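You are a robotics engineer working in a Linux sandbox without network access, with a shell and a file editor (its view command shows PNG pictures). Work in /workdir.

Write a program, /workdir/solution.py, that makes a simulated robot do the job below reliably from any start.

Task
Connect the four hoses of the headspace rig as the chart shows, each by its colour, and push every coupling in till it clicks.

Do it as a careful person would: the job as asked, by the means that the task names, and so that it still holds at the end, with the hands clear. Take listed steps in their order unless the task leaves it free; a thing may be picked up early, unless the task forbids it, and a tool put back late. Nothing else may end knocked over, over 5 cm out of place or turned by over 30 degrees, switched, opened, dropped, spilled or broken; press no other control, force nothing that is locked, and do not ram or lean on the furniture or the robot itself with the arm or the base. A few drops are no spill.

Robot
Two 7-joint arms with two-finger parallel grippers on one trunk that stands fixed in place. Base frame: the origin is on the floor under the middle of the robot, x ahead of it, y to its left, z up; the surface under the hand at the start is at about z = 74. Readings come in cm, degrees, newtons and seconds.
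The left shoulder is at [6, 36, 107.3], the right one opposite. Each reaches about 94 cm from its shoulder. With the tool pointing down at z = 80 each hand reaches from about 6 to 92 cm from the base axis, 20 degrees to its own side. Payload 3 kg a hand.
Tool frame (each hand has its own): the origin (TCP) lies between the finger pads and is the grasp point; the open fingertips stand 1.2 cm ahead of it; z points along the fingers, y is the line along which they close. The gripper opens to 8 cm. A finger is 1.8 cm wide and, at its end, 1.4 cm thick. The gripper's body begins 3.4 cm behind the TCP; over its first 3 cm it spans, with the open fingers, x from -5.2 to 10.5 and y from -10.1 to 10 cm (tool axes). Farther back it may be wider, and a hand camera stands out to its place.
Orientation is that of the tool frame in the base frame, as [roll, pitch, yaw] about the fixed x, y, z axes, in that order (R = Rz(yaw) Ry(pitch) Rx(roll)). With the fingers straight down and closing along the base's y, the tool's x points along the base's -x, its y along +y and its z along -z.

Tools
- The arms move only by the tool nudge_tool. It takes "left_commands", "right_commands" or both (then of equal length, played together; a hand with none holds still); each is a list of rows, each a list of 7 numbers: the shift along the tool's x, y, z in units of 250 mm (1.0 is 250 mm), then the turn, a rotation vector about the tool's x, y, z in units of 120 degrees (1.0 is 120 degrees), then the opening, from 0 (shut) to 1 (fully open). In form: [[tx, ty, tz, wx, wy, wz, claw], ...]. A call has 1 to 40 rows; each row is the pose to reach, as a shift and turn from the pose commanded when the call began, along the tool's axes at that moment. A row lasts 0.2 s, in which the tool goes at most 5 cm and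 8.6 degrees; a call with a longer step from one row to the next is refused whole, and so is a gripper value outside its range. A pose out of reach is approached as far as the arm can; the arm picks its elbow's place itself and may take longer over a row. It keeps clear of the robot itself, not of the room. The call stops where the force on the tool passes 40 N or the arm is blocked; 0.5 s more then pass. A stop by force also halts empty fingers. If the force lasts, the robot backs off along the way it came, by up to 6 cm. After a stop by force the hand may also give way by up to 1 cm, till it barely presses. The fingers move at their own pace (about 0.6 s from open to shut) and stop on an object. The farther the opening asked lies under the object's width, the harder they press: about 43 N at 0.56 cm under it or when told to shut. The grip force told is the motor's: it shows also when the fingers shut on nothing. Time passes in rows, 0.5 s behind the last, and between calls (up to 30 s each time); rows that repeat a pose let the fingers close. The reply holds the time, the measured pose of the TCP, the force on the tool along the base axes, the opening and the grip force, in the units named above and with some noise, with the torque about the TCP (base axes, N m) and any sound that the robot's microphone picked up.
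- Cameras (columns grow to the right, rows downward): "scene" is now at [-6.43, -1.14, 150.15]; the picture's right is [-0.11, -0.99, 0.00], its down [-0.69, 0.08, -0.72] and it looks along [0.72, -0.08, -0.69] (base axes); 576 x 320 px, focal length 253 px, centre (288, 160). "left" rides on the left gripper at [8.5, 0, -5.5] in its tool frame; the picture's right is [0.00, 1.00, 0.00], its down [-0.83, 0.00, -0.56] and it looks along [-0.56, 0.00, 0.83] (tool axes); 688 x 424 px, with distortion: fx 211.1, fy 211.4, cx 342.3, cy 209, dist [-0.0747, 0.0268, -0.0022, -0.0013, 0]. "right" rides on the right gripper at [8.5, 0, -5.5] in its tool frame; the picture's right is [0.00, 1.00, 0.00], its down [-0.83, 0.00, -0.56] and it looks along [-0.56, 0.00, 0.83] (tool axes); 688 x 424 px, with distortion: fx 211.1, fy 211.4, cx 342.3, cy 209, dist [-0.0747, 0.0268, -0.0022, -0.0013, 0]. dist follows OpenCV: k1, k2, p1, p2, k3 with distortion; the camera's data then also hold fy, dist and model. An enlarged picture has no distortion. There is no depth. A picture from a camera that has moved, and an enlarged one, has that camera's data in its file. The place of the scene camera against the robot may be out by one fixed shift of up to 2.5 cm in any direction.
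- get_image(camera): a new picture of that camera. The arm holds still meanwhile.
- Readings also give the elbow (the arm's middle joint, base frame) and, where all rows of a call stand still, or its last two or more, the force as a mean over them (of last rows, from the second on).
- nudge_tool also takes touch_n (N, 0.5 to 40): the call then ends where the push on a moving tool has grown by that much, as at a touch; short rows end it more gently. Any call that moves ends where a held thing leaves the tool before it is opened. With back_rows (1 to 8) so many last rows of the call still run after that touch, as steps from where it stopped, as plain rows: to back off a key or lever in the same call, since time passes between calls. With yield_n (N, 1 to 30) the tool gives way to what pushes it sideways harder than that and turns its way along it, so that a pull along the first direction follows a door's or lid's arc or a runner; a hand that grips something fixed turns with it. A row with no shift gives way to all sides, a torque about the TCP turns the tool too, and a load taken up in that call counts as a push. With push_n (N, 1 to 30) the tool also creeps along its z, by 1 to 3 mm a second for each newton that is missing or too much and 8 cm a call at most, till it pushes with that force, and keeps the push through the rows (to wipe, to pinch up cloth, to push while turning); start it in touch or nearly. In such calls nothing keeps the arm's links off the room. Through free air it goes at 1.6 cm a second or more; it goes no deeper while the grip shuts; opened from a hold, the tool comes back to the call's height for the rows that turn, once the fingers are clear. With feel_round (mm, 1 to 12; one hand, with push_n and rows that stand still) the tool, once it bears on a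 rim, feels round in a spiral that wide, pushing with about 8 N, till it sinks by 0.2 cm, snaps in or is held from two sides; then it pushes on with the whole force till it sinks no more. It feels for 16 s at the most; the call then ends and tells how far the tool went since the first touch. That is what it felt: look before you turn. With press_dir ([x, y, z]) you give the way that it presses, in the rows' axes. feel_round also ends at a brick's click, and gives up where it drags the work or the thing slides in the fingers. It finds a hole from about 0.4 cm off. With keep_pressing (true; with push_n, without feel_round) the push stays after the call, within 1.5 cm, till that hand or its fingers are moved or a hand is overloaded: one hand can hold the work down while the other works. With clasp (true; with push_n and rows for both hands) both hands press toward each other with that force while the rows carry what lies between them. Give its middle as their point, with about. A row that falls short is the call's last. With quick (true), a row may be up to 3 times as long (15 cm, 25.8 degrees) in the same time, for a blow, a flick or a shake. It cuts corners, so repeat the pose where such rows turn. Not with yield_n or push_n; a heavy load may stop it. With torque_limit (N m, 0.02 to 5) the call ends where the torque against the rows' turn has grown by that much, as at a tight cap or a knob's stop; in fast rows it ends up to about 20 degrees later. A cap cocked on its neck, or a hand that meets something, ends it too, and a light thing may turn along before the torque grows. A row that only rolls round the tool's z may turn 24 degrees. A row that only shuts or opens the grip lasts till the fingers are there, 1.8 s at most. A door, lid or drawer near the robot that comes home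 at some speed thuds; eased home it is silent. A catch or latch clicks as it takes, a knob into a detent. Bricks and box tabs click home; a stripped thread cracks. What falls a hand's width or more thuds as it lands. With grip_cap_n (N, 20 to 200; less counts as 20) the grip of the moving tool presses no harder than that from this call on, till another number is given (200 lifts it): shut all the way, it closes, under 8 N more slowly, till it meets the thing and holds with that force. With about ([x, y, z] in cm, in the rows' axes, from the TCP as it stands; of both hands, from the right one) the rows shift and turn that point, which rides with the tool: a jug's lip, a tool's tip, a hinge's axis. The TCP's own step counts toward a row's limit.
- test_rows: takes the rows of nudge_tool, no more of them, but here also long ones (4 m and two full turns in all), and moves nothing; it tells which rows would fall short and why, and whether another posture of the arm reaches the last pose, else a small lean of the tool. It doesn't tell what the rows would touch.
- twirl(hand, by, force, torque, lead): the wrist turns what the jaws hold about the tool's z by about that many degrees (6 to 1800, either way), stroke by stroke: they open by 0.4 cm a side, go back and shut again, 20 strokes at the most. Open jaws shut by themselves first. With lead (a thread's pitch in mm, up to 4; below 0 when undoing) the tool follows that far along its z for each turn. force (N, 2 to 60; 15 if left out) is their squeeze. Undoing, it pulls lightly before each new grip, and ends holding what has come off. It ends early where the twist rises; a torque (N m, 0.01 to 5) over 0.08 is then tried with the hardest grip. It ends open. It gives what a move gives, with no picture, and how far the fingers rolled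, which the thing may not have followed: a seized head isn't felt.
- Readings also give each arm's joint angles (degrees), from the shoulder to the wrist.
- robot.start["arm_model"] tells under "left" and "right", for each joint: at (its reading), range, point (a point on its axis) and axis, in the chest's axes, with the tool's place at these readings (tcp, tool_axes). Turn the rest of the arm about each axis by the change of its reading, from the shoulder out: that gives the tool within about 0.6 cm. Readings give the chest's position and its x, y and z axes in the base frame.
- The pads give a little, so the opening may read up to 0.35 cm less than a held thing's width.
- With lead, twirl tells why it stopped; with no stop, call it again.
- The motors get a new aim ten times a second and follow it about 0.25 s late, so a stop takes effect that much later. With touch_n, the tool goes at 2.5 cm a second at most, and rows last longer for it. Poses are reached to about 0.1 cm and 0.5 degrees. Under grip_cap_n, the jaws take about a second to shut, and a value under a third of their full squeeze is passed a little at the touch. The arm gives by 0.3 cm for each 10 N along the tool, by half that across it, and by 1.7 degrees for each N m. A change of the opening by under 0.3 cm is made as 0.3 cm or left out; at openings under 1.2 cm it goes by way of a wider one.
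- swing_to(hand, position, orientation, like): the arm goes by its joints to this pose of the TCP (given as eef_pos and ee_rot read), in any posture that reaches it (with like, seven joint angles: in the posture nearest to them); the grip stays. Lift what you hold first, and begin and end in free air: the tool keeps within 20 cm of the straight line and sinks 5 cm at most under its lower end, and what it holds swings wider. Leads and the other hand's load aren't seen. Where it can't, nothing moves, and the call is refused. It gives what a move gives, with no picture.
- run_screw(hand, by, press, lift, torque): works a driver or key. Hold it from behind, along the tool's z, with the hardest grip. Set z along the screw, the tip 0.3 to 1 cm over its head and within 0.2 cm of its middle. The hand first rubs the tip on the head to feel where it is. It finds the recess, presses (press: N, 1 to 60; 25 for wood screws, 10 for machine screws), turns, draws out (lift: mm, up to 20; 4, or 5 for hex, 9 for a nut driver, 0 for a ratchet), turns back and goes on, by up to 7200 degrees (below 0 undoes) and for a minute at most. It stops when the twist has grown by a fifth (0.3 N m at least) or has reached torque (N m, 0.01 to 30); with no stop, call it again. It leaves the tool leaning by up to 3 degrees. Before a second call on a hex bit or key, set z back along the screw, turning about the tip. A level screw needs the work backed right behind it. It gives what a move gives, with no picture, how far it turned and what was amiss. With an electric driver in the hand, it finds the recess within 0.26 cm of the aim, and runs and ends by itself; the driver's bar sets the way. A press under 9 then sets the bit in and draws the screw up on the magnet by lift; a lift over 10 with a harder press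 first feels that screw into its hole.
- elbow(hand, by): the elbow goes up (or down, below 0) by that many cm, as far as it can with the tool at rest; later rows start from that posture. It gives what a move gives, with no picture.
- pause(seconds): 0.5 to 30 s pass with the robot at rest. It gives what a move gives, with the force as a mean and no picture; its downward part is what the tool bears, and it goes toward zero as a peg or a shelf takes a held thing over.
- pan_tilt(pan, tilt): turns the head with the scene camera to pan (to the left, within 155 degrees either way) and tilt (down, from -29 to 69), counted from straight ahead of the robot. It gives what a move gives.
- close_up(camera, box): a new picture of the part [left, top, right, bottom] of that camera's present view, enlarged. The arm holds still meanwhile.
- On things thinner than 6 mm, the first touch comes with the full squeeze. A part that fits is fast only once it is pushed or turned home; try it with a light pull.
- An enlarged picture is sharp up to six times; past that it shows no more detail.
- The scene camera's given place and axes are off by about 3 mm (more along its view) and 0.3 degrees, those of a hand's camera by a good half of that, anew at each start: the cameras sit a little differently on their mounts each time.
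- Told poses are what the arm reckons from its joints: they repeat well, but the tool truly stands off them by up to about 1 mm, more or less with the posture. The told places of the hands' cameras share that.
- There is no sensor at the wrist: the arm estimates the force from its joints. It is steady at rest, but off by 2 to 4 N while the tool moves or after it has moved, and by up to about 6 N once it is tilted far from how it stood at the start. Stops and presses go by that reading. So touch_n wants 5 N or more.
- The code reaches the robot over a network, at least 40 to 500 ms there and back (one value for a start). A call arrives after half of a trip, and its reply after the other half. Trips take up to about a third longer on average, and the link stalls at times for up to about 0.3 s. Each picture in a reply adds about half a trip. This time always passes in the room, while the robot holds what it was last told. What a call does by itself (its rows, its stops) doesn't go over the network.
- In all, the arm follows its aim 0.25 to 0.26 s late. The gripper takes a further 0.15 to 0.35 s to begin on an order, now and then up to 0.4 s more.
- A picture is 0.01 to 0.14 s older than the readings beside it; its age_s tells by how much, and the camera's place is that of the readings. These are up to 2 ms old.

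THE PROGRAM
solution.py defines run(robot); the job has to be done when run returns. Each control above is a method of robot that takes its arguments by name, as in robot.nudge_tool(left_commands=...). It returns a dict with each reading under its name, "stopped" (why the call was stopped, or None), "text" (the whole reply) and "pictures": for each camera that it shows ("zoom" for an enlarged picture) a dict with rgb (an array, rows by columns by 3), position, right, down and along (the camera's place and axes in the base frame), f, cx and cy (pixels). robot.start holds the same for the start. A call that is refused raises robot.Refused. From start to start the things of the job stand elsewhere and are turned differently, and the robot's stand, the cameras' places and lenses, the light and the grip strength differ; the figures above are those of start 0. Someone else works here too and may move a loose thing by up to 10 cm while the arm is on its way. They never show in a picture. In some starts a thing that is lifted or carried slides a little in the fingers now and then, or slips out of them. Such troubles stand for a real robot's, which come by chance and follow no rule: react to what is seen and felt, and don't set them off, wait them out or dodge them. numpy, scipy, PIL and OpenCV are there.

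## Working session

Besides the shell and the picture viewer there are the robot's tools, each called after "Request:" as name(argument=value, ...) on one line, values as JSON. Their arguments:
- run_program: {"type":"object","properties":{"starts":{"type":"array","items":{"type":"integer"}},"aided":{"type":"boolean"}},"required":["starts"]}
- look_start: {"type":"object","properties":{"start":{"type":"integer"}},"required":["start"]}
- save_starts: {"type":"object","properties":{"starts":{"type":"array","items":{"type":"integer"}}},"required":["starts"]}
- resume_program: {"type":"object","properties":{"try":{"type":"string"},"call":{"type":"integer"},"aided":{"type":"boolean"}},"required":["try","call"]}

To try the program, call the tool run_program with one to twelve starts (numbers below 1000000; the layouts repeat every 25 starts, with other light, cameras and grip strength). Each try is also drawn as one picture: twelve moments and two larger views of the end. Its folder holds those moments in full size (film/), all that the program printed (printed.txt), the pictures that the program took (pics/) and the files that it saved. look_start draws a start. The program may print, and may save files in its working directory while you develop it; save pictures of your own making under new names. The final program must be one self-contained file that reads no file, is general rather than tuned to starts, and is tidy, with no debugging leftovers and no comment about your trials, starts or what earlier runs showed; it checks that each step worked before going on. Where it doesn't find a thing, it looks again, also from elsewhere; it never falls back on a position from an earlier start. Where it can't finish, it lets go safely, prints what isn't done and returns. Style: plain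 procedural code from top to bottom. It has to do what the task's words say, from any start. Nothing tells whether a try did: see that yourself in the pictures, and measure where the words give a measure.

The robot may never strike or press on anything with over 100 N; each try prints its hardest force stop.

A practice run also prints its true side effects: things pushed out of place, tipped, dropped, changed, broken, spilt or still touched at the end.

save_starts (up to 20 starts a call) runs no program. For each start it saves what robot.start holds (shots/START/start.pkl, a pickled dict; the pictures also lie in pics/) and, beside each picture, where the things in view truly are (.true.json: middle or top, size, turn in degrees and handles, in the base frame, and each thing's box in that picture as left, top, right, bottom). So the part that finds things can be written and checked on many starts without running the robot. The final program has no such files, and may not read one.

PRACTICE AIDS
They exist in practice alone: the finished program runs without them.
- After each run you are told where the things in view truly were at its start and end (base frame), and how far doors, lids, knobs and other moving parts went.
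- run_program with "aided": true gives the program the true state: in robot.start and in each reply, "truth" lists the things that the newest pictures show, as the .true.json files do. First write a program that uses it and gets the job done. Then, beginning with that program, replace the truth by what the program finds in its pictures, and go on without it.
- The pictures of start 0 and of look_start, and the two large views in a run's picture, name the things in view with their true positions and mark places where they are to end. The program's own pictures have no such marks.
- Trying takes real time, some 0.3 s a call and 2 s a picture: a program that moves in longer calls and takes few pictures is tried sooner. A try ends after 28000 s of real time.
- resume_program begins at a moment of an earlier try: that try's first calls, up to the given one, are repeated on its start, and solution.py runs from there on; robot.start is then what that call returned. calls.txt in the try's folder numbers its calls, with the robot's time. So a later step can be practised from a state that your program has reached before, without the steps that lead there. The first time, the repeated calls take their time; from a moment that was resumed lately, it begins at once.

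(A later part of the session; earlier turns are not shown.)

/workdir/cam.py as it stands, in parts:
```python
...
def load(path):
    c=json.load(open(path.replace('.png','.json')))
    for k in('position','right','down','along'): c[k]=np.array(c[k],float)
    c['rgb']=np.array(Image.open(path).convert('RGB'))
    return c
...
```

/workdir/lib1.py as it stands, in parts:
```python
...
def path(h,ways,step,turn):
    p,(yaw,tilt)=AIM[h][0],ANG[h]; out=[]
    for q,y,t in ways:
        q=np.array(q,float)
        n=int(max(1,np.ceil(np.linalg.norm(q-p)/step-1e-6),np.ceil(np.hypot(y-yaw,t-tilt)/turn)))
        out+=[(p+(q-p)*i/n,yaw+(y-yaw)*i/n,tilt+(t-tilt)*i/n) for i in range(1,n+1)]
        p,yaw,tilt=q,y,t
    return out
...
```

Request:
run_program(starts=[21], aided=true)

```text
start 21: the program ran to its end; ended at 465 s after 268 calls; force stops 0; side effects: none; picture: runs/028_start21/film.png
truly, at the start (base frame, cm): blue hose middle [55.4, -7.1, 74.4]; blue hose coupling middle [67.0, -1.6, 74.7], turned -88.0 degrees; blue hose coupling middle [67.4, -11.6, 74.7], turned -88.0 degrees; green hose middle [58.3, 27.7, 74.4]; green hose coupling middle [68.8, 35.1, 74.7], turned -78.0 degrees; green hose coupling middle [71.0, 25.3, 74.7], turned -78.0 degrees; yellow hose middle [56.2, 7.3, 74.4]; yellow hose coupling middle [66.8, 14.4, 74.7], turned -79.0 degrees; yellow hose coupling middle [68.7, 4.6, 74.7], turned -79.0 degrees; red hose middle [45.5, -29.2, 74.4]; red hose coupling middle [52.9, -18.7, 74.7], turned -58.0 degrees; red hose coupling middle [58.3, -27.2, 74.7], turned -58.0 degrees
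truly, at the end (base frame, cm): blue hose middle [62.9, 22.5, 76.1]; blue hose coupling middle [74.4, 30.2, 78.2], turned -89.0 degrees; blue hose coupling middle [74.3, 15.0, 78.1], turned -90.0 degrees; green hose middle [63.5, 14.0, 76.4]; green hose coupling middle [74.3, 24.7, 78.2], turned -90.0 degrees; green hose coupling middle [74.4, 3.3, 78.2], turned -91.0 degrees; yellow hose middle [63.5, -12.9, 76.5]; yellow hose coupling middle [74.4, -2.3, 78.2], turned -90.0 degrees; yellow hose coupling middle [74.3, -23.7, 78.2], turned -91.0 degrees; red hose middle [62.9, -21.6, 76.2]; red hose coupling middle [74.4, -14.0, 78.2], turned -90.0 degrees; red hose coupling middle [74.3, -29.3, 78.2], turned -91.0 degrees; leather sleeve middle [55.0, -52.5, 75.8], turned -90.0 degrees; gold shoulder plate middle [52.0, -60.5, 74.6], turned -90.0 degrees; square flacon middle [65.0, -51.5, 78.5], turned -90.0 degrees; blue neck insert middle [61.0, -60.5, 74.7], turned -90.0 degrees
All four hoses are connected; every coupling is pushed home and bore a pull.
tries [1, 1, 1, 1, 1, 1, 1, 1]
```

```bash
cd /workdir && python3 - <<'E'
import json,glob,os,re
import numpy as np
calls={int(l.split()[0]):l.split()[1] for l in open('runs/027_start21/calls.txt')}
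fs=sorted(glob.glob('runs/027_start21/pics/*.json'),key=lambda f:int(os.path.basename(f).split('_')[0]))
for f in fs:
    n=int(os.path.basename(f).split('_')[0])
    if 100<n<420:
        d=json.load(open(f))
        print(n,calls.get(n),os.path.basename(f),np.round(d.get('position'),1),np.round(d.get('along'),2),np.round(d.get('right'),2))
E
cat runs/027_start21/pics/131_right.json
```

```text
101 168.0 101_right.json [ 49.9 -18.7 103. ] [ 0.41 -0.   -0.91] [ 0.  1. -0.]
105 180.7 105_zoom.json [ 57.9 -14.   83. ] [ 0.83 -0.01 -0.56] [ 0.01  1.   -0.  ]
108 183.8 108_zoom.json [ 43.6 -24.5  83.5] [ 0.71  0.44 -0.56] [-0.53  0.85 -0.  ]
114 189.8 114_zoom.json [ 60.2 -14.   80.9] [ 0.83  0.01 -0.56] [-0.  1.  0.]
128 214.9 128_zoom.json [ 51.1  19.8 108.1] [ 0.41 -0.   -0.91] [ 0.  1. -0.]
129 215.9 129_left.json [ 51.1  19.8 108.1] [ 0.41 -0.   -0.91] [ 0.  1. -0.]
130 216.9 130_zoom.json [ 50.8 -18.4 108.1] [ 0.41 -0.   -0.91] [ 0.  1. -0.]
131 217.9 131_right.json [ 50.8 -18.4 108.1] [ 0.41 -0.   -0.91] [ 0.  1. -0.]
135 230.0 135_zoom.json [ 59.2 -29.7 103. ] [ 0.41  0.   -0.91] [0. 1. 0.]
136 231.6 136_right.json [ 59.2 -29.7 102.9] [ 0.41 -0.   -0.91] [0. 1. 0.]
140 235.1 140_zoom.json [ 57.8 -29.3  83. ] [ 0.83 -0.   -0.56] [0. 1. 0.]
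142 238.8 142_zoom.json [ 54.3 -21.9  83.4] [ 0.6  -0.58 -0.55] [ 0.7   0.72 -0.  ]
148 246.4 148_zoom.json [ 60.2 -29.2  80.8] [ 0.83 -0.01 -0.56] [ 0.01  1.   -0.  ]
163 252.1 163_zoom.json [ 51.   19.7 108.1] [ 0.41 -0.   -0.91] [0.01 1.   0.  ]
164 252.2 164_left.json [ 51.   19.7 108.1] [ 0.41 -0.   -0.91] [0.01 1.   0.  ]
165 252.2 165_zoom.json [ 50.8 -18.3 108.1] [ 0.41 -0.01 -0.91] [ 0.01  1.   -0.01]
166 252.3 166_right.json [ 50.8 -18.3 108.1] [ 0.41 -0.01 -0.91] [ 0.01  1.   -0.01]
170 252.6 170_zoom.json [ 63.8   4.6 103. ] [ 0.42  0.   -0.91] [0.01 1.   0.  ]
171 252.6 171_right.json [ 63.8   4.6 103. ] [ 0.42  0.   -0.91] [0.01 1.   0.  ]
175 257.6 175_zoom.json [ 63.6   3.4 102.4] [ 0.43 -0.   -0.9 ] [0. 1. 0.]
178 258.5 178_zoom.json [ 63.6   3.2 102.5] [ 0.43 -0.   -0.9 ] [0.01 1.   0.  ]
181 260.0 181_zoom.json [ 63.7   3.2 102.4] [ 0.43 -0.   -0.9 ] [0.01 1.   0.  ]
204 301.7 204_zoom.json [ 60.5  15.7 101.6] [ 0.44 -0.04 -0.9 ] [ 0.03  1.   -0.03]
205 303.0 205_left.json [ 60.5  15.7 101.6] [ 0.44 -0.04 -0.9 ] [ 0.03  1.   -0.03]
206 303.8 206_zoom.json [ 64.2   2.4 102.6] [ 0.41 -0.   -0.91] [0.03 1.   0.01]
207 303.8 207_right.json [ 64.2   2.4 102.6] [ 0.41 -0.   -0.91] [0.03 1.   0.01]
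210 304.5 210_zoom.json [ 61.3  15.3 101.8] [ 0.45 -0.04 -0.89] [ 0.06  1.   -0.02]
211 305.5 211_left.json [ 61.3  15.4 101.8] [ 0.45 -0.04 -0.89] [ 0.06  1.   -0.02]
213 307.1 213_zoom.json [ 61.2  16.6 102. ] [ 0.45 -0.03 -0.89] [0.08 1.   0.01]
214 307.1 214_left.json [ 61.2  16.6 102.1] [ 0.45 -0.03 -0.89] [0.08 1.   0.01]
220 312.9 220_zoom.json [59.6 24.7 83.6] [ 0.83  0.05 -0.56] [-0.06  1.    0.  ]
236 347.6 236_zoom.json [50.9 -1.8 88.6] [ 0.83 -0.   -0.56] [0. 1. 0.]
237 348.3 237_left.json [50.9 -1.8 88.6] [ 0.83 -0.   -0.56] [0. 1. 0.]
238 348.4 238_zoom.json [ 64.2   2.8 103.1] [ 0.38 -0.03 -0.92] [ 0.07  1.   -0.01]
239 348.5 239_right.json [ 64.2   2.8 103.1] [ 0.38 -0.03 -0.92] [ 0.07  1.   -0.01]
243 350.8 243_zoom.json [50.9 -1.8 88.6] [ 0.83 -0.   -0.56] [0. 1. 0.]
244 351.6 244_left.json [50.9 -1.8 88.6] [ 0.83 -0.   -0.56] [0. 1. 0.]
252 360.0 252_zoom.json [55.7 12.3 83.6] [ 0.82  0.14 -0.56] [-0.17  0.98 -0.  ]
270 388.3 270_zoom.json [54.8  6.  92.2] [ 0.82  0.14 -0.55] [-0.18  0.98 -0.01]
271 389.4 271_left.json [54.8  6.  92.2] [ 0.82  0.14 -0.55] [-0.18  0.98 -0.01]
272 390.1 272_zoom.json [ 64.1   2.6 103.6] [ 0.36 -0.03 -0.93] [ 0.07  1.   -0.  ]
273 390.9 273_right.json [ 64.1   2.6 103.6] [ 0.36 -0.03 -0.93] [ 0.07  1.   -0.  ]
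277 393.2 277_zoom.json [54.8  6.  92.2] [ 0.82  0.14 -0.55] [-0.18  0.98 -0.01]
278 393.3 278_left.json [54.8  6.  92.2] [ 0.82  0.14 -0.55] [-0.18  0.98 -0.01]
285 396.9 285_zoom.json [54.4 11.9 83.6] [ 0.83 -0.04 -0.56] [0.05 1.   0.  ]
301 423.2 301_zoom.json [51.  -1.8 89.2] [ 0.83 -0.   -0.56] [ 0.  1. -0.]
302 425.0 302_left.json [51.  -1.8 89.2] [ 0.83 -0.   -0.56] [ 0.  1. -0.]
303 426.0 303_zoom.json [ 64.1   2.7 103.5] [ 0.37 -0.03 -0.93] [ 0.07  1.   -0.01]
304 427.0 304_right.json [ 64.1   2.7 103.5] [ 0.37 -0.03 -0.93] [ 0.07  1.   -0.01]
308 432.3 308_zoom.json [51.  -1.7 89.2] [ 0.83 -0.   -0.56] [ 0.  1. -0.]
309 440.3 309_left.json [51.  -1.7 89.2] [ 0.83 -0.   -0.56] [ 0.  1. -0.]
312 442.9 312_zoom.json [51.  -1.7 89.2] [ 0.83 -0.   -0.56] [ 0.  1. -0.]
313 443.0 313_left.json [51.  -1.7 89.2] [ 0.83 -0.   -0.56] [ 0.  1. -0.]
316 444.8 316_zoom.json [51.  -1.7 89.2] [ 0.83 -0.   -0.56] [ 0.  1. -0.]
317 445.9 317_left.json [51.  -1.7 89.2] [ 0.83 -0.   -0.56] [ 0.  1. -0.]
327 459.8 327_zoom.json [58.  24.9 82.9] [ 0.83  0.   -0.56] [-0.  1.  0.]
330 467.4 330_zoom.json [55.4 16.2 83.5] [ 0.82  0.11 -0.56] [-0.13  0.99 -0.  ]
335 484.3 335_zoom.json [60.4 24.9 80.8] [ 0.83 -0.   -0.56] [ 0.  1. -0.]
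348 493.8 348_zoom.json [ 51.   19.6 108.1] [ 0.41 -0.   -0.91] [ 0.01  1.   -0.  ]
349 493.8 349_left.json [ 51.   19.6 108.1] [ 0.41 -0.   -0.91] [ 0.01  1.   -0.  ]
350 493.9 350_zoom.json [ 63.6   1.8 103.8] [ 0.37 -0.03 -0.93] [ 0.07  1.   -0.01]
351 495.2 351_right.json [ 63.6   1.8 103.8] [ 0.37 -0.03 -0.93] [ 0.07  1.   -0.01]
354 495.4 354_zoom.json [ 53.8  13.2 106.4] [ 0.4  -0.   -0.91] [ 0.01  1.   -0.  ]
355 495.5 355_left.json [ 53.8  13.2 106.5] [ 0.4  -0.   -0.91] [ 0.01  1.   -0.  ]
374 529.4 374_zoom.json [ 51.   19.6 108. ] [ 0.41 -0.   -0.91] [-0.  1. -0.]
375 529.5 375_left.json [ 51.   19.6 108. ] [ 0.41 -0.   -0.91] [-0.  1. -0.]
376 530.6 376_zoom.json [ 63.6   1.5 103.9] [ 0.36 -0.03 -0.93] [ 0.06  1.   -0.01]
377 533.8 377_right.json [ 63.6   1.5 103.9] [ 0.36 -0.03 -0.93] [ 0.06  1.   -0.01]
380 534.7 380_zoom.json [ 55.2  12.7 104.9] [ 0.42 -0.01 -0.91] [-0.    1.   -0.01]
381 535.3 381_left.json [ 55.2  12.7 104.9] [ 0.42 -0.01 -0.91] [-0.    1.   -0.01]
383 536.1 383_zoom.json [ 55.2  12.7 104.8] [ 0.42 -0.01 -0.91] [-0.    1.   -0.01]
384 536.2 384_left.json [ 55.2  12.7 104.8] [ 0.42 -0.01 -0.91] [-0.    1.   -0.01]
387 536.4 387_zoom.json [ 63.4   1.7 104. ] [ 0.36 -0.03 -0.93] [ 0.06  1.   -0.01]
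388 536.5 388_right.json [ 63.4   1.7 104. ] [ 0.36 -0.03 -0.93] [ 0.06  1.   -0.01]
396 537.0 396_zoom.json [52.6  7.9 83.4] [ 0.82  0.14 -0.55] [-0.16  0.99  0.01]
411 557.1 411_zoom.json [51.1 -1.8 88.8] [ 0.83 -0.   -0.56] [0. 1. 0.]
412 566.3 412_left.json [51.1 -1.8 88.8] [ 0.83 -0.   -0.56] [0. 1. 0.]
413 567.7 413_zoom.json [ 63.6   1.4 104.2] [ 0.36 -0.04 -0.93] [ 0.06  1.   -0.02]
414 568.5 414_right.json [ 63.6   1.4 104.2] [ 0.36 -0.04 -0.93] [ 0.06  1.   -0.02]
419 570.3 419_zoom.json [ 63.5   1.5 104.2] [ 0.36 -0.04 -0.93] [ 0.06  1.   -0.02]
{"position": [50.77, -18.45, 108.08], "right": [0.0016, 1.0, -0.0001], "down": [0.9116, -0.0014, 0.4112], "along": [0.4112, -0.0008, -0.9116], "f": 211.1, "cx": 342.3, "cy": 209.0, "fy": 211.4, "dist": [-0.0747, 0.0268, -0.0022, -0.0013, 0], "model": "radial", "age_s": 0.014}
```

View /workdir/runs/027_start21/film/04_365s.png

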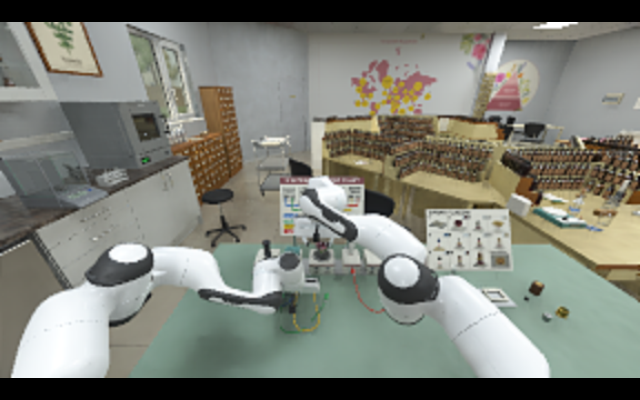

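```bash
cd /workdir && awk 'NR>=140 && NR<=216' runs/027_start21/calls.txt | cut -c1-200 | paste - - - | column -t
```

```text
bash: column: command not found
```

```bash
cd /workdir && python3 - <<'E'
from PIL import Image
ims=[Image.open(f'runs/027_start21/pics/{n}.png').convert('RGB').resize((688,424)) for n in ('166_right','171_right','175_zoom','207_right')]
W=Image.new('RGB',(1376,848))
for i,im in enumerate(ims): W.paste(im,((i%2)*688,(i//2)*424))
W.save('tmp/m.png')
E
```

```text
(no output)
```

View /workdir/tmp/m.png

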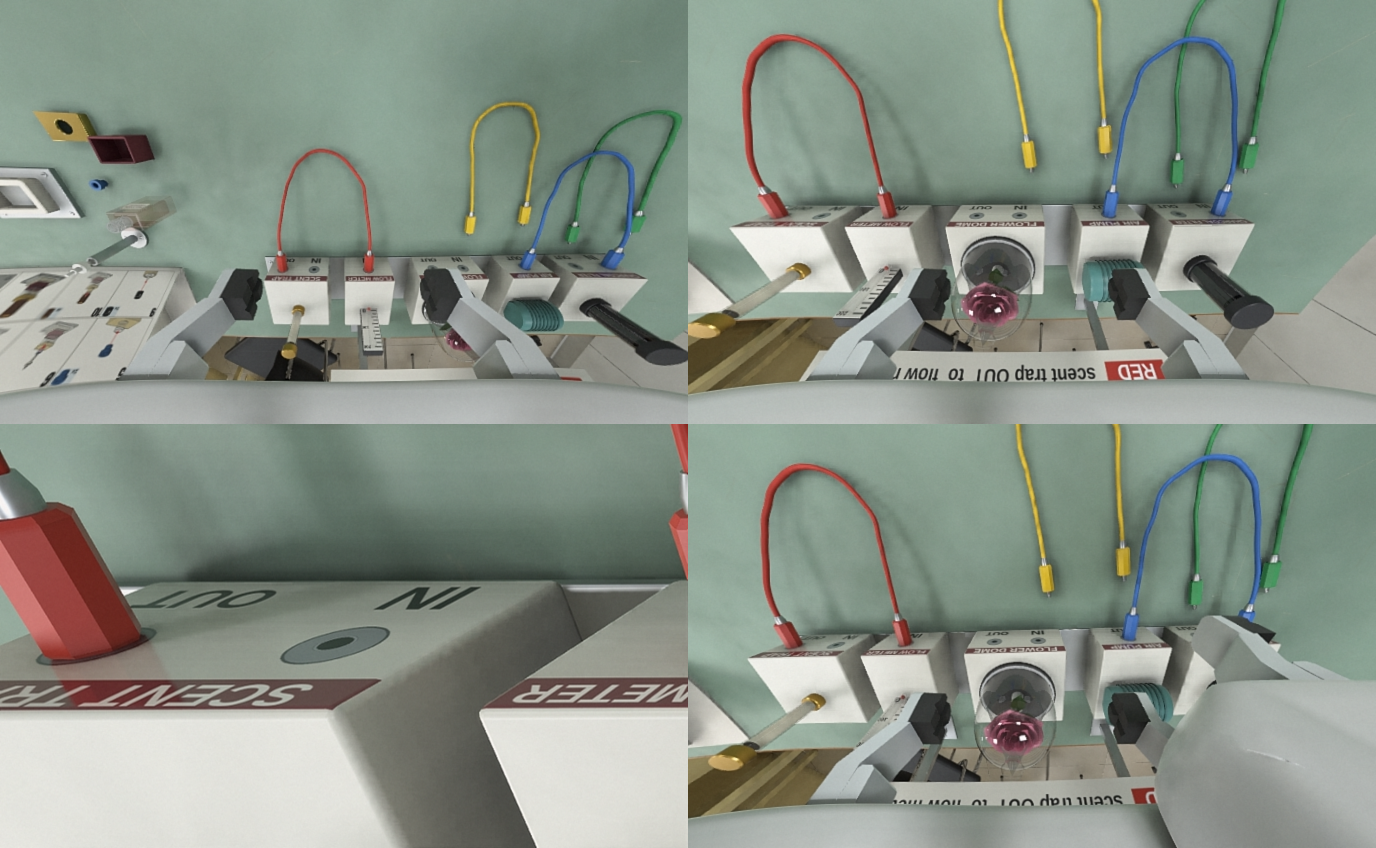

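```bash
cd /workdir && awk 'NR>=150 && NR<=216' runs/027_start21/calls.txt | cut -c1-200 | paste - - - 
```

```text
150 247.5 s nudge_tool	151 248.6 s pause	152 248.7 s close_up
153 249.7 s nudge_tool	154 250.7 s pause	155 250.8 s close_up
156 251.6 s nudge_tool	157 251.7 s test_rows	158 251.8 s test_rows
159 251.8 s test_rows	160 251.9 s test_rows	161 252.0 s test_rows
162 252.0 s test_rows	163 252.1 s test_rows	164 252.2 s test_rows
165 252.2 s test_rows	166 252.3 s test_rows	167 252.3 s test_rows
168 252.4 s test_rows	169 252.5 s test_rows	170 252.6 s test_rows
171 252.6 s test_rows	172 252.7 s test_rows	173 252.7 s test_rows
174 252.8 s test_rows	175 257.6 s nudge_tool	176 258.4 s nudge_tool
177 258.4 s close_up	178 258.5 s get_image	179 258.9 s close_up
180 259.0 s get_image	181 260.0 s nudge_tool	182 260.8 s nudge_tool
183 260.8 s close_up	184 261.0 s get_image	185 262.3 s nudge_tool
186 262.3 s close_up	187 262.5 s get_image	188 262.9 s test_rows
189 265.5 s nudge_tool	190 265.5 s test_rows	191 265.6 s test_rows
192 269.9 s nudge_tool	193 270.0 s close_up	194 271.3 s nudge_tool
195 273.6 s nudge_tool	196 275.2 s nudge_tool	197 275.3 s test_rows
198 292.1 s nudge_tool	199 292.9 s nudge_tool	200 294.3 s nudge_tool
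201 295.9 s nudge_tool	202 297.1 s nudge_tool	203 300.9 s nudge_tool
204 301.7 s nudge_tool	205 303.0 s nudge_tool	206 303.8 s nudge_tool
207 303.8 s close_up	208 303.9 s get_image	209 304.3 s close_up
210 304.5 s get_image	211 305.5 s nudge_tool	212 306.3 s nudge_tool
213 307.1 s nudge_tool	214 307.1 s close_up	215 307.2 s get_image
216 307.6 s test_rows		
```

```bash
cd /workdir && awk 'NR>=120 && NR<=150' runs/027_start21/calls.txt | cut -c1-200 | paste - - - ; cp solution.py tmp/dbg_now.py; cat > solution.py <<'E'
import numpy as np
def run(robot):
    print(robot.start["text"])
    for rows in ([[0.1,0,0,0,0,0,1.0]], [[0,0,-0.1,0,0,0,1.0]], [[0,-0.1,0,0,0,0,1.0]]):
        print("TEST", rows, robot.test_rows(right_commands=rows)["text"])
    for rows in ([[0.1,0,0,0,0,0,1.0]], [[0,0,-0.1,0,0,0,1.0]], [[0,-0.1,0,0,0,0,1.0]]):
        print("MOVE", rows, robot.nudge_tool(right_commands=rows)["text"])
E
```

```text
120 197.1 s close_up	121 198.3 s nudge_tool	122 200.7 s nudge_tool
123 202.3 s nudge_tool	124 210.0 s nudge_tool	125 210.1 s close_up
126 212.2 s nudge_tool	127 214.0 s nudge_tool	128 214.9 s nudge_tool
129 215.9 s nudge_tool	130 216.9 s nudge_tool	131 217.9 s nudge_tool
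132 219.1 s nudge_tool	133 220.8 s nudge_tool	134 222.0 s nudge_tool
135 230.0 s nudge_tool	136 231.6 s nudge_tool	137 234.6 s nudge_tool
138 234.6 s close_up	139 234.7 s get_image	140 235.1 s close_up
141 235.2 s get_image	142 238.8 s nudge_tool	143 243.5 s nudge_tool
144 243.6 s close_up	145 243.7 s get_image	146 244.1 s test_rows
147 245.4 s nudge_tool	148 246.4 s pause	149 246.5 s close_up
150 247.5 s nudge_tool		
```

Request:
resume_program(try="027_start21", call=150)

```text
start 21: the program ran to its end; ended at 250 s after 6 calls; force stops 0; side effects: none; picture: runs/029_start21/film.png
truly, at the start (base frame, cm): blue hose middle [55.4, -7.1, 74.4]; blue hose coupling middle [67.0, -1.6, 74.7], turned -88.0 degrees; blue hose coupling middle [67.4, -11.6, 74.7], turned -88.0 degrees; green hose middle [58.3, 27.7, 74.4]; green hose coupling middle [68.8, 35.1, 74.7], turned -78.0 degrees; green hose coupling middle [71.0, 25.3, 74.7], turned -78.0 degrees; yellow hose middle [56.2, 7.3, 74.4]; yellow hose coupling middle [66.8, 14.4, 74.7], turned -79.0 degrees; yellow hose coupling middle [68.7, 4.6, 74.7], turned -79.0 degrees; red hose middle [45.5, -29.2, 74.4]; red hose coupling middle [52.9, -18.7, 74.7], turned -58.0 degrees; red hose coupling middle [58.3, -27.2, 74.7], turned -58.0 degrees
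truly, at the end (base frame, cm): blue hose middle [62.9, 22.7, 76.4]; blue hose coupling middle [74.4, 30.3, 78.2], turned -89.0 degrees; blue hose coupling middle [74.4, 15.0, 78.2], turned -90.0 degrees; green hose middle [58.3, 27.7, 74.4]; green hose coupling middle [68.8, 35.1, 74.7], turned -78.0 degrees; green hose coupling middle [71.0, 25.3, 74.7], turned -78.0 degrees; yellow hose middle [56.2, 7.3, 74.4]; yellow hose coupling middle [66.8, 14.4, 74.7], turned -79.0 degrees; yellow hose coupling middle [68.8, 4.6, 74.7], turned -82.0 degrees; red hose middle [62.9, -21.6, 76.2]; red hose coupling middle [74.4, -14.0, 78.2], turned -90.0 degrees; red hose coupling middle [74.3, -29.3, 78.2], turned -91.0 degrees
eft_joint angles: [-5.9, -27.2, -14.8, 150.2, -8.0, 56.5, -14.7]
left_elbow: [-1.49, 37.31, 139.0]
right_eef_pos: [71.17, 3.29, 95.73]
right_ee_rot: [180.0, -8.6, 179.7]
right_wrist_force: [0.7, 0.0, -0.8]
right_ft_torque: [0.01, 0.1, -0.03]
right_width: 7.98
right_gripper_force: 0.0
right_joint angles: [26.9, 80.0, 54.6, 5.9, -49.2, 103.9, 32.9]
right_elbow: [31.49, -15.61, 108.1]
right hand out of reach, approached as far as the arm can: row 1 (row 1: joint 4 at its end (1 is at the shoulder); short by 2.4 cm and 0.0 degrees)
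right joints allow a turn about the tool's z of: [80.0, -240.0]
chest position: [-0.0, -0.0, 107.31]
chest axes: [[1.0, 0.0, 0.0], [0.0, 1.0, 0.0], [0.0, 0.0, 1.0]]
head pan, tilt: [0.2, 25.5]
MOVE [[0, 0, -0.1, 0, 0, 0, 1.0]] t: 249.4
left_eef_pos: [42.0, 49.9, 103.98]
left_ee_rot: [-179.9, 0.0, -180.0]
left_wrist_force: [-1.1, 0.6, 0.4]
left_ft_torque: [-0.11, 0.04, -0.07]
left_width: 7.98
left_gripper_force: 0.0
left_joint angles: [-5.9, -27.2, -14.8, 150.2, -8.0, 56.5, -14.7]
left_elbow: [-1.49, 37.31, 139.0]
right_eef_pos: [71.48, 3.28, 98.23]
right_ee_rot: [-179.8, -8.7, 179.7]
right_wrist_force: [0.4, -1.1, -1.5]
right_ft_torque: [0.09, 0.11, -0.02]
right_width: 7.98
right_gripper_force: 0.1
right_joint angles: [22.7, 75.4, 54.9, 14.2, -47.9, 103.4, 35.4]
right_elbow: [32.7, -17.5, 110.69]
right joints allow a turn about the tool's z of: [80.0, -250.0]
chest position: [-0.0, -0.0, 107.31]
chest axes: [[1.0, 0.0, 0.0], [0.0, 1.0, 0.0], [0.0, 0.0, 1.0]]
head pan, tilt: [0.2, 25.5]
MOVE [[0, -0.1, 0, 0, 0, 0, 1.0]] t: 250.1
left_eef_pos: [42.0, 49.91, 103.97]
left_ee_rot: [-179.9, 0.0, -180.0]
left_wrist_force: [-0.3, 1.5, 0.3]
left_ft_torque: [-0.21, 0.15, -0.05]
left_width: 7.98
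left_gripper_force: 0.1
left_joint angles: [-5.9, -27.2, -14.8, 150.2, -8.0, 56.5, -14.7]
left_elbow: [-1.49, 37.31, 139.0]
right_eef_pos: [71.66, 1.44, 98.26]
right_ee_rot: [179.9, -8.7, 179.8]
right_wrist_force: [-0.7, 2.0, -0.2]
right_ft_torque: [-0.07, -0.07, 0.09]
right_width: 7.98
right_gripper_force: 0.1
right_joint angles: [25.4, 78.4, 62.4, 5.5, -56.8, 106.5, 31.6]
right_elbow: [31.48, -15.78, 109.9]
right hand out of reach, approached as far as the arm can: row 1 (row 1: joint 4 at its end (1 is at the shoulder); short by 0.6 cm and 0.0 degrees)
right joints allow a turn about the tool's z of: [80.0, -240.0]
chest position: [-0.0, 0.01, 107.31]
chest axes: [[1.0, 0.0, 0.0], [0.0, 1.0, -0.0001], [0.0, 0.0001, 1.0]]
head pan, tilt: [0.2, 25.5]
```

```bash
cd /workdir && cat > solution.py <<'E'
import numpy as np
def run(robot):
    print(robot.start.get("arm_model"))
    print(robot.start["right_joint angles"], robot.start["right_eef_pos"], robot.start["right_ee_rot"])
    try:
        r = robot.swing_to(hand="right", position=[58, -5, 100], orientation=[180, 0, 180], like=[1.4, -6.5, -0.1, 114.5, 0.0, 72.0, 1.3])
        print(r["t"], r["stopped"], r["right_eef_pos"], r["right_joint angles"], r["right_ee_rot"])
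        print(r["text"][-500:])
    except robot.Refused as e:
        print("refused", e)
E
python3 - <<'E'
import pickle,glob
f=sorted(glob.glob('/workdir/shots/*/start.pkl'))[0]
s=pickle.load(open(f,'rb'))
print(f)
for h in ('left','right'):
    print(h, s[h+'_eef_pos'], s[h+'_ee_rot'])
    m=s['arm_model'][h]
    if isinstance(m,dict):
        for k,v in m.items(): print(k,v)
print(s['chest position'], s['chest axes'])
E
```

```text
/workdir/shots/0/start.pkl
left [51.06, 13.91, 110.04] [-180.0, 0.1, 179.9]
at [20.42, -9.15, 5.44, 124.6, 0.87, 64.43, 25.33]
range [[-164.0, 164.0], [-99.0, 99.0], [-164.0, 164.0], [6.0, 174.0], [-164.0, 164.0], [-33.0, 179.0], [-209.0, 119.0]]
point [[6.0, 36.0, 0.0], [6.0, 36.0, 0.0], [1.29, 37.75, 31.2], [8.62, 34.19, 32.5], [43.08, 17.68, 23.43], [43.08, 17.68, 23.43], [51.05, 13.91, 12.74]]
axis [[0.0, 0.0, -1.0], [0.3489, 0.9372, 0.0], [0.149, -0.0555, -0.9873], [0.4351, 0.9003, 0.0151], [-0.8155, 0.387, 0.4303], [0.4292, 0.9032, 0.0013], [-0.0019, -0.0006, 1.0]]
slides [False, False, False, False, False, False, False]
tcp [51.07, 13.92, 2.74]
tool_axes [[-1.0, 0.0016, -0.0019], [0.0016, 1.0, 0.0006], [0.0019, 0.0006, -1.0]]
right [58.49, -34.81, 114.9] [179.9, 0.0, -180.0]
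at [1.44, -6.46, -0.13, 114.48, 0.04, 71.99, 1.32]
range [[-164.0, 164.0], [-99.0, 99.0], [-164.0, 164.0], [6.0, 174.0], [-164.0, 164.0], [-33.0, 179.0], [-209.0, 119.0]]
point [[6.0, -36.0, 0.0], [6.0, -36.0, 0.0], [2.45, -36.09, 31.4], [10.64, -35.9, 32.33], [49.7, -35.01, 28.29], [49.7, -35.01, 28.29], [58.5, -34.8, 17.59]]
axis [[0.0, 0.0, 1.0], [-0.0251, 0.9997, 0.0], [-0.1124, -0.0028, 0.9937], [-0.0228, 0.9997, 0.0003], [0.9507, 0.0218, -0.3093], [-0.0226, 0.9997, 0.0009], [-0.0002, 0.0009, -1.0]]
slides [False, False, False, False, False, False, False]
tcp [58.49, -34.79, 7.59]
tool_axes [[-1.0, 0.0004, 0.0002], [0.0004, 1.0, 0.0009], [-0.0002, 0.0009, -1.0]]
[0.01, -0.02, 107.31] [[1.0, -0.0002, 0.0], [0.0002, 1.0, 0.0], [0.0, 0.0, 1.0]]
```

Request:
resume_program(try="027_start21", call=150)

```text
start 21: the program ran to its end; ended at 251 s after 1 calls; force stops 0; side effects: none; picture: runs/030_start21/film.png
truly, at the start (base frame, cm): blue hose middle [55.4, -7.1, 74.4]; blue hose coupling middle [67.0, -1.6, 74.7], turned -88.0 degrees; blue hose coupling middle [67.4, -11.6, 74.7], turned -88.0 degrees; green hose middle [58.3, 27.7, 74.4]; green hose coupling middle [68.8, 35.1, 74.7], turned -78.0 degrees; green hose coupling middle [71.0, 25.3, 74.7], turned -78.0 degrees; yellow hose middle [56.2, 7.3, 74.4]; yellow hose coupling middle [66.8, 14.4, 74.7], turned -79.0 degrees; yellow hose coupling middle [68.7, 4.6, 74.7], turned -79.0 degrees; red hose middle [45.5, -29.2, 74.4]; red hose coupling middle [52.9, -18.7, 74.7], turned -58.0 degrees; red hose coupling middle [58.3, -27.2, 74.7], turned -58.0 degrees
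truly, at the end (base frame, cm): blue hose middle [62.9, 22.7, 76.4]; blue hose coupling middle [74.4, 30.3, 78.2], turned -89.0 degrees; blue hose coupling middle [74.4, 15.0, 78.2], turned -90.0 degrees; green hose middle [58.3, 27.7, 74.4]; green hose coupling middle [68.8, 35.1, 74.7], turned -78.0 degrees; green hose coupling middle [71.0, 25.3, 74.7], turned -78.0 degrees; yellow hose middle [56.2, 7.3, 74.4]; yellow hose coupling middle [66.8, 14.4, 74.7], turned -79.0 degrees; yellow hose coupling middle [68.8, 4.6, 74.7], turned -82.0 degrees; red hose middle [62.9, -21.6, 76.2]; red hose coupling middle [74.4, -14.0, 78.2], turned -90.0 degrees; red hose coupling middle [74.3, -29.3, 78.2], turned -91.0 degrees
{'left': {'at': [3.55, -18.84, 5.37, 120.12, 1.66, 78.72, 8.1], 'range': [[-164.0, 164.0], [-99.0, 99.0], [-164.0, 164.0], [6.0, 174.0], [-164.0, 164.0], [-33.0, 179.0], [-209.0, 119.0]], 'point': [[6.0, 36.0, 0.0], [6.0, 36.0, 0.0], [-4.19, 36.63, 29.91], [3.53, 35.38, 32.56], [42.35, 29.46, 33.09], [42.35, 29.46, 33.09], [51.05, 28.21, 22.38]], 'axis': [[0.0, 0.0, -1.0], [0.062, 0.9981, 0.0], [0.3223, -0.02, -0.9464], [0.1502, 0.9882, 0.0302], [-0.9702, 0.1414, 0.1968], [0.1446, 0.9895, 0.0018], [0.001, -0.0019, 1.0]], 'slides': [False, False, False, False, False, False, False], 'tcp': [51.04, 28.23, 12.38], 'tool_axes': [[-1.0, 0.0038, 0.001], [0.0038, 1.0, 0.0019], [-0.001, 0.0019, -1.0]]}, 'right': {'at': [7.57, -19.81, 5.19, 122.89, 1.8, 76.85, 12.02], 'range': [[-164.0, 164.0], [-99.0, 99.0], [-164.0, 164.0], [6.0, 174.0], [-164.0, 164.0], [-33.0, 179.0], [-209.0, 119.0]], 'point': [[6.0, -36.0, 0.0], [6.0, -36.0, 0.0], [-4.62, -37.41, 29.73], [2.95, -35.65, 32.51], [41.3, -27.21, 31.81], [41.3, -27.21, 31.81], [49.91, -25.37, 21.11]], 'axis':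 [[0.0, 0.0, 1.0], [-0.1318, 0.9913, 0.0], [-0.336, -0.0447, 0.9408], [-0.2156, 0.976, -0.0307], [0.9523, 0.2032, -0.2275], [-0.2087, 0.978, -0.0001], [0.0001, -0.0001, -1.0]], 'slides': [False, False, False, False, False, False, False], 'tcp': [49.91, -25.37, 11.11], 'tool_axes': [[-1.0, -0.0004, -0.0001], [-0.0004, 1.0, -0.0001], [0.0001, -0.0001, -1.0]]}}
[26.7, 79.8, 52.5, 6.1, -47.1, 103.7, 32.8] [71.27, 3.2, 95.76] [180.0, -8.6, 179.7]
251.2 None [58.03, -5.01, 99.96] [28.9, 13.9, 2.0, 111.2, -0.5, 54.9, 31.1] [180.0, 0.0, -180.0]
.8, 150.2, -8.0, 56.5, -14.7]
left_elbow: [-1.49, 37.31, 139.0]
right_eef_pos: [58.03, -5.01, 99.96]
right_ee_rot: [180.0, 0.0, -180.0]
right_wrist_force: [1.3, 0.5, 0.2]
right_ft_torque: [0.03, 0.25, -0.08]
right_width: 7.98
right_gripper_force: 0.0
right_joint angles: [28.9, 13.9, 2.0, 111.2, -0.5, 54.9, 31.1]
right_elbow: [19.5, -28.21, 135.99]
chest position: [-0.01, -0.0, 107.31]
chest axes: [[1.0, -0.0001, 0.0001], [0.0001, 1.0, -0.0001], [-0.0001, 0.0001, 1.0]]
head pan, tilt: [0.2, 25.5]
```

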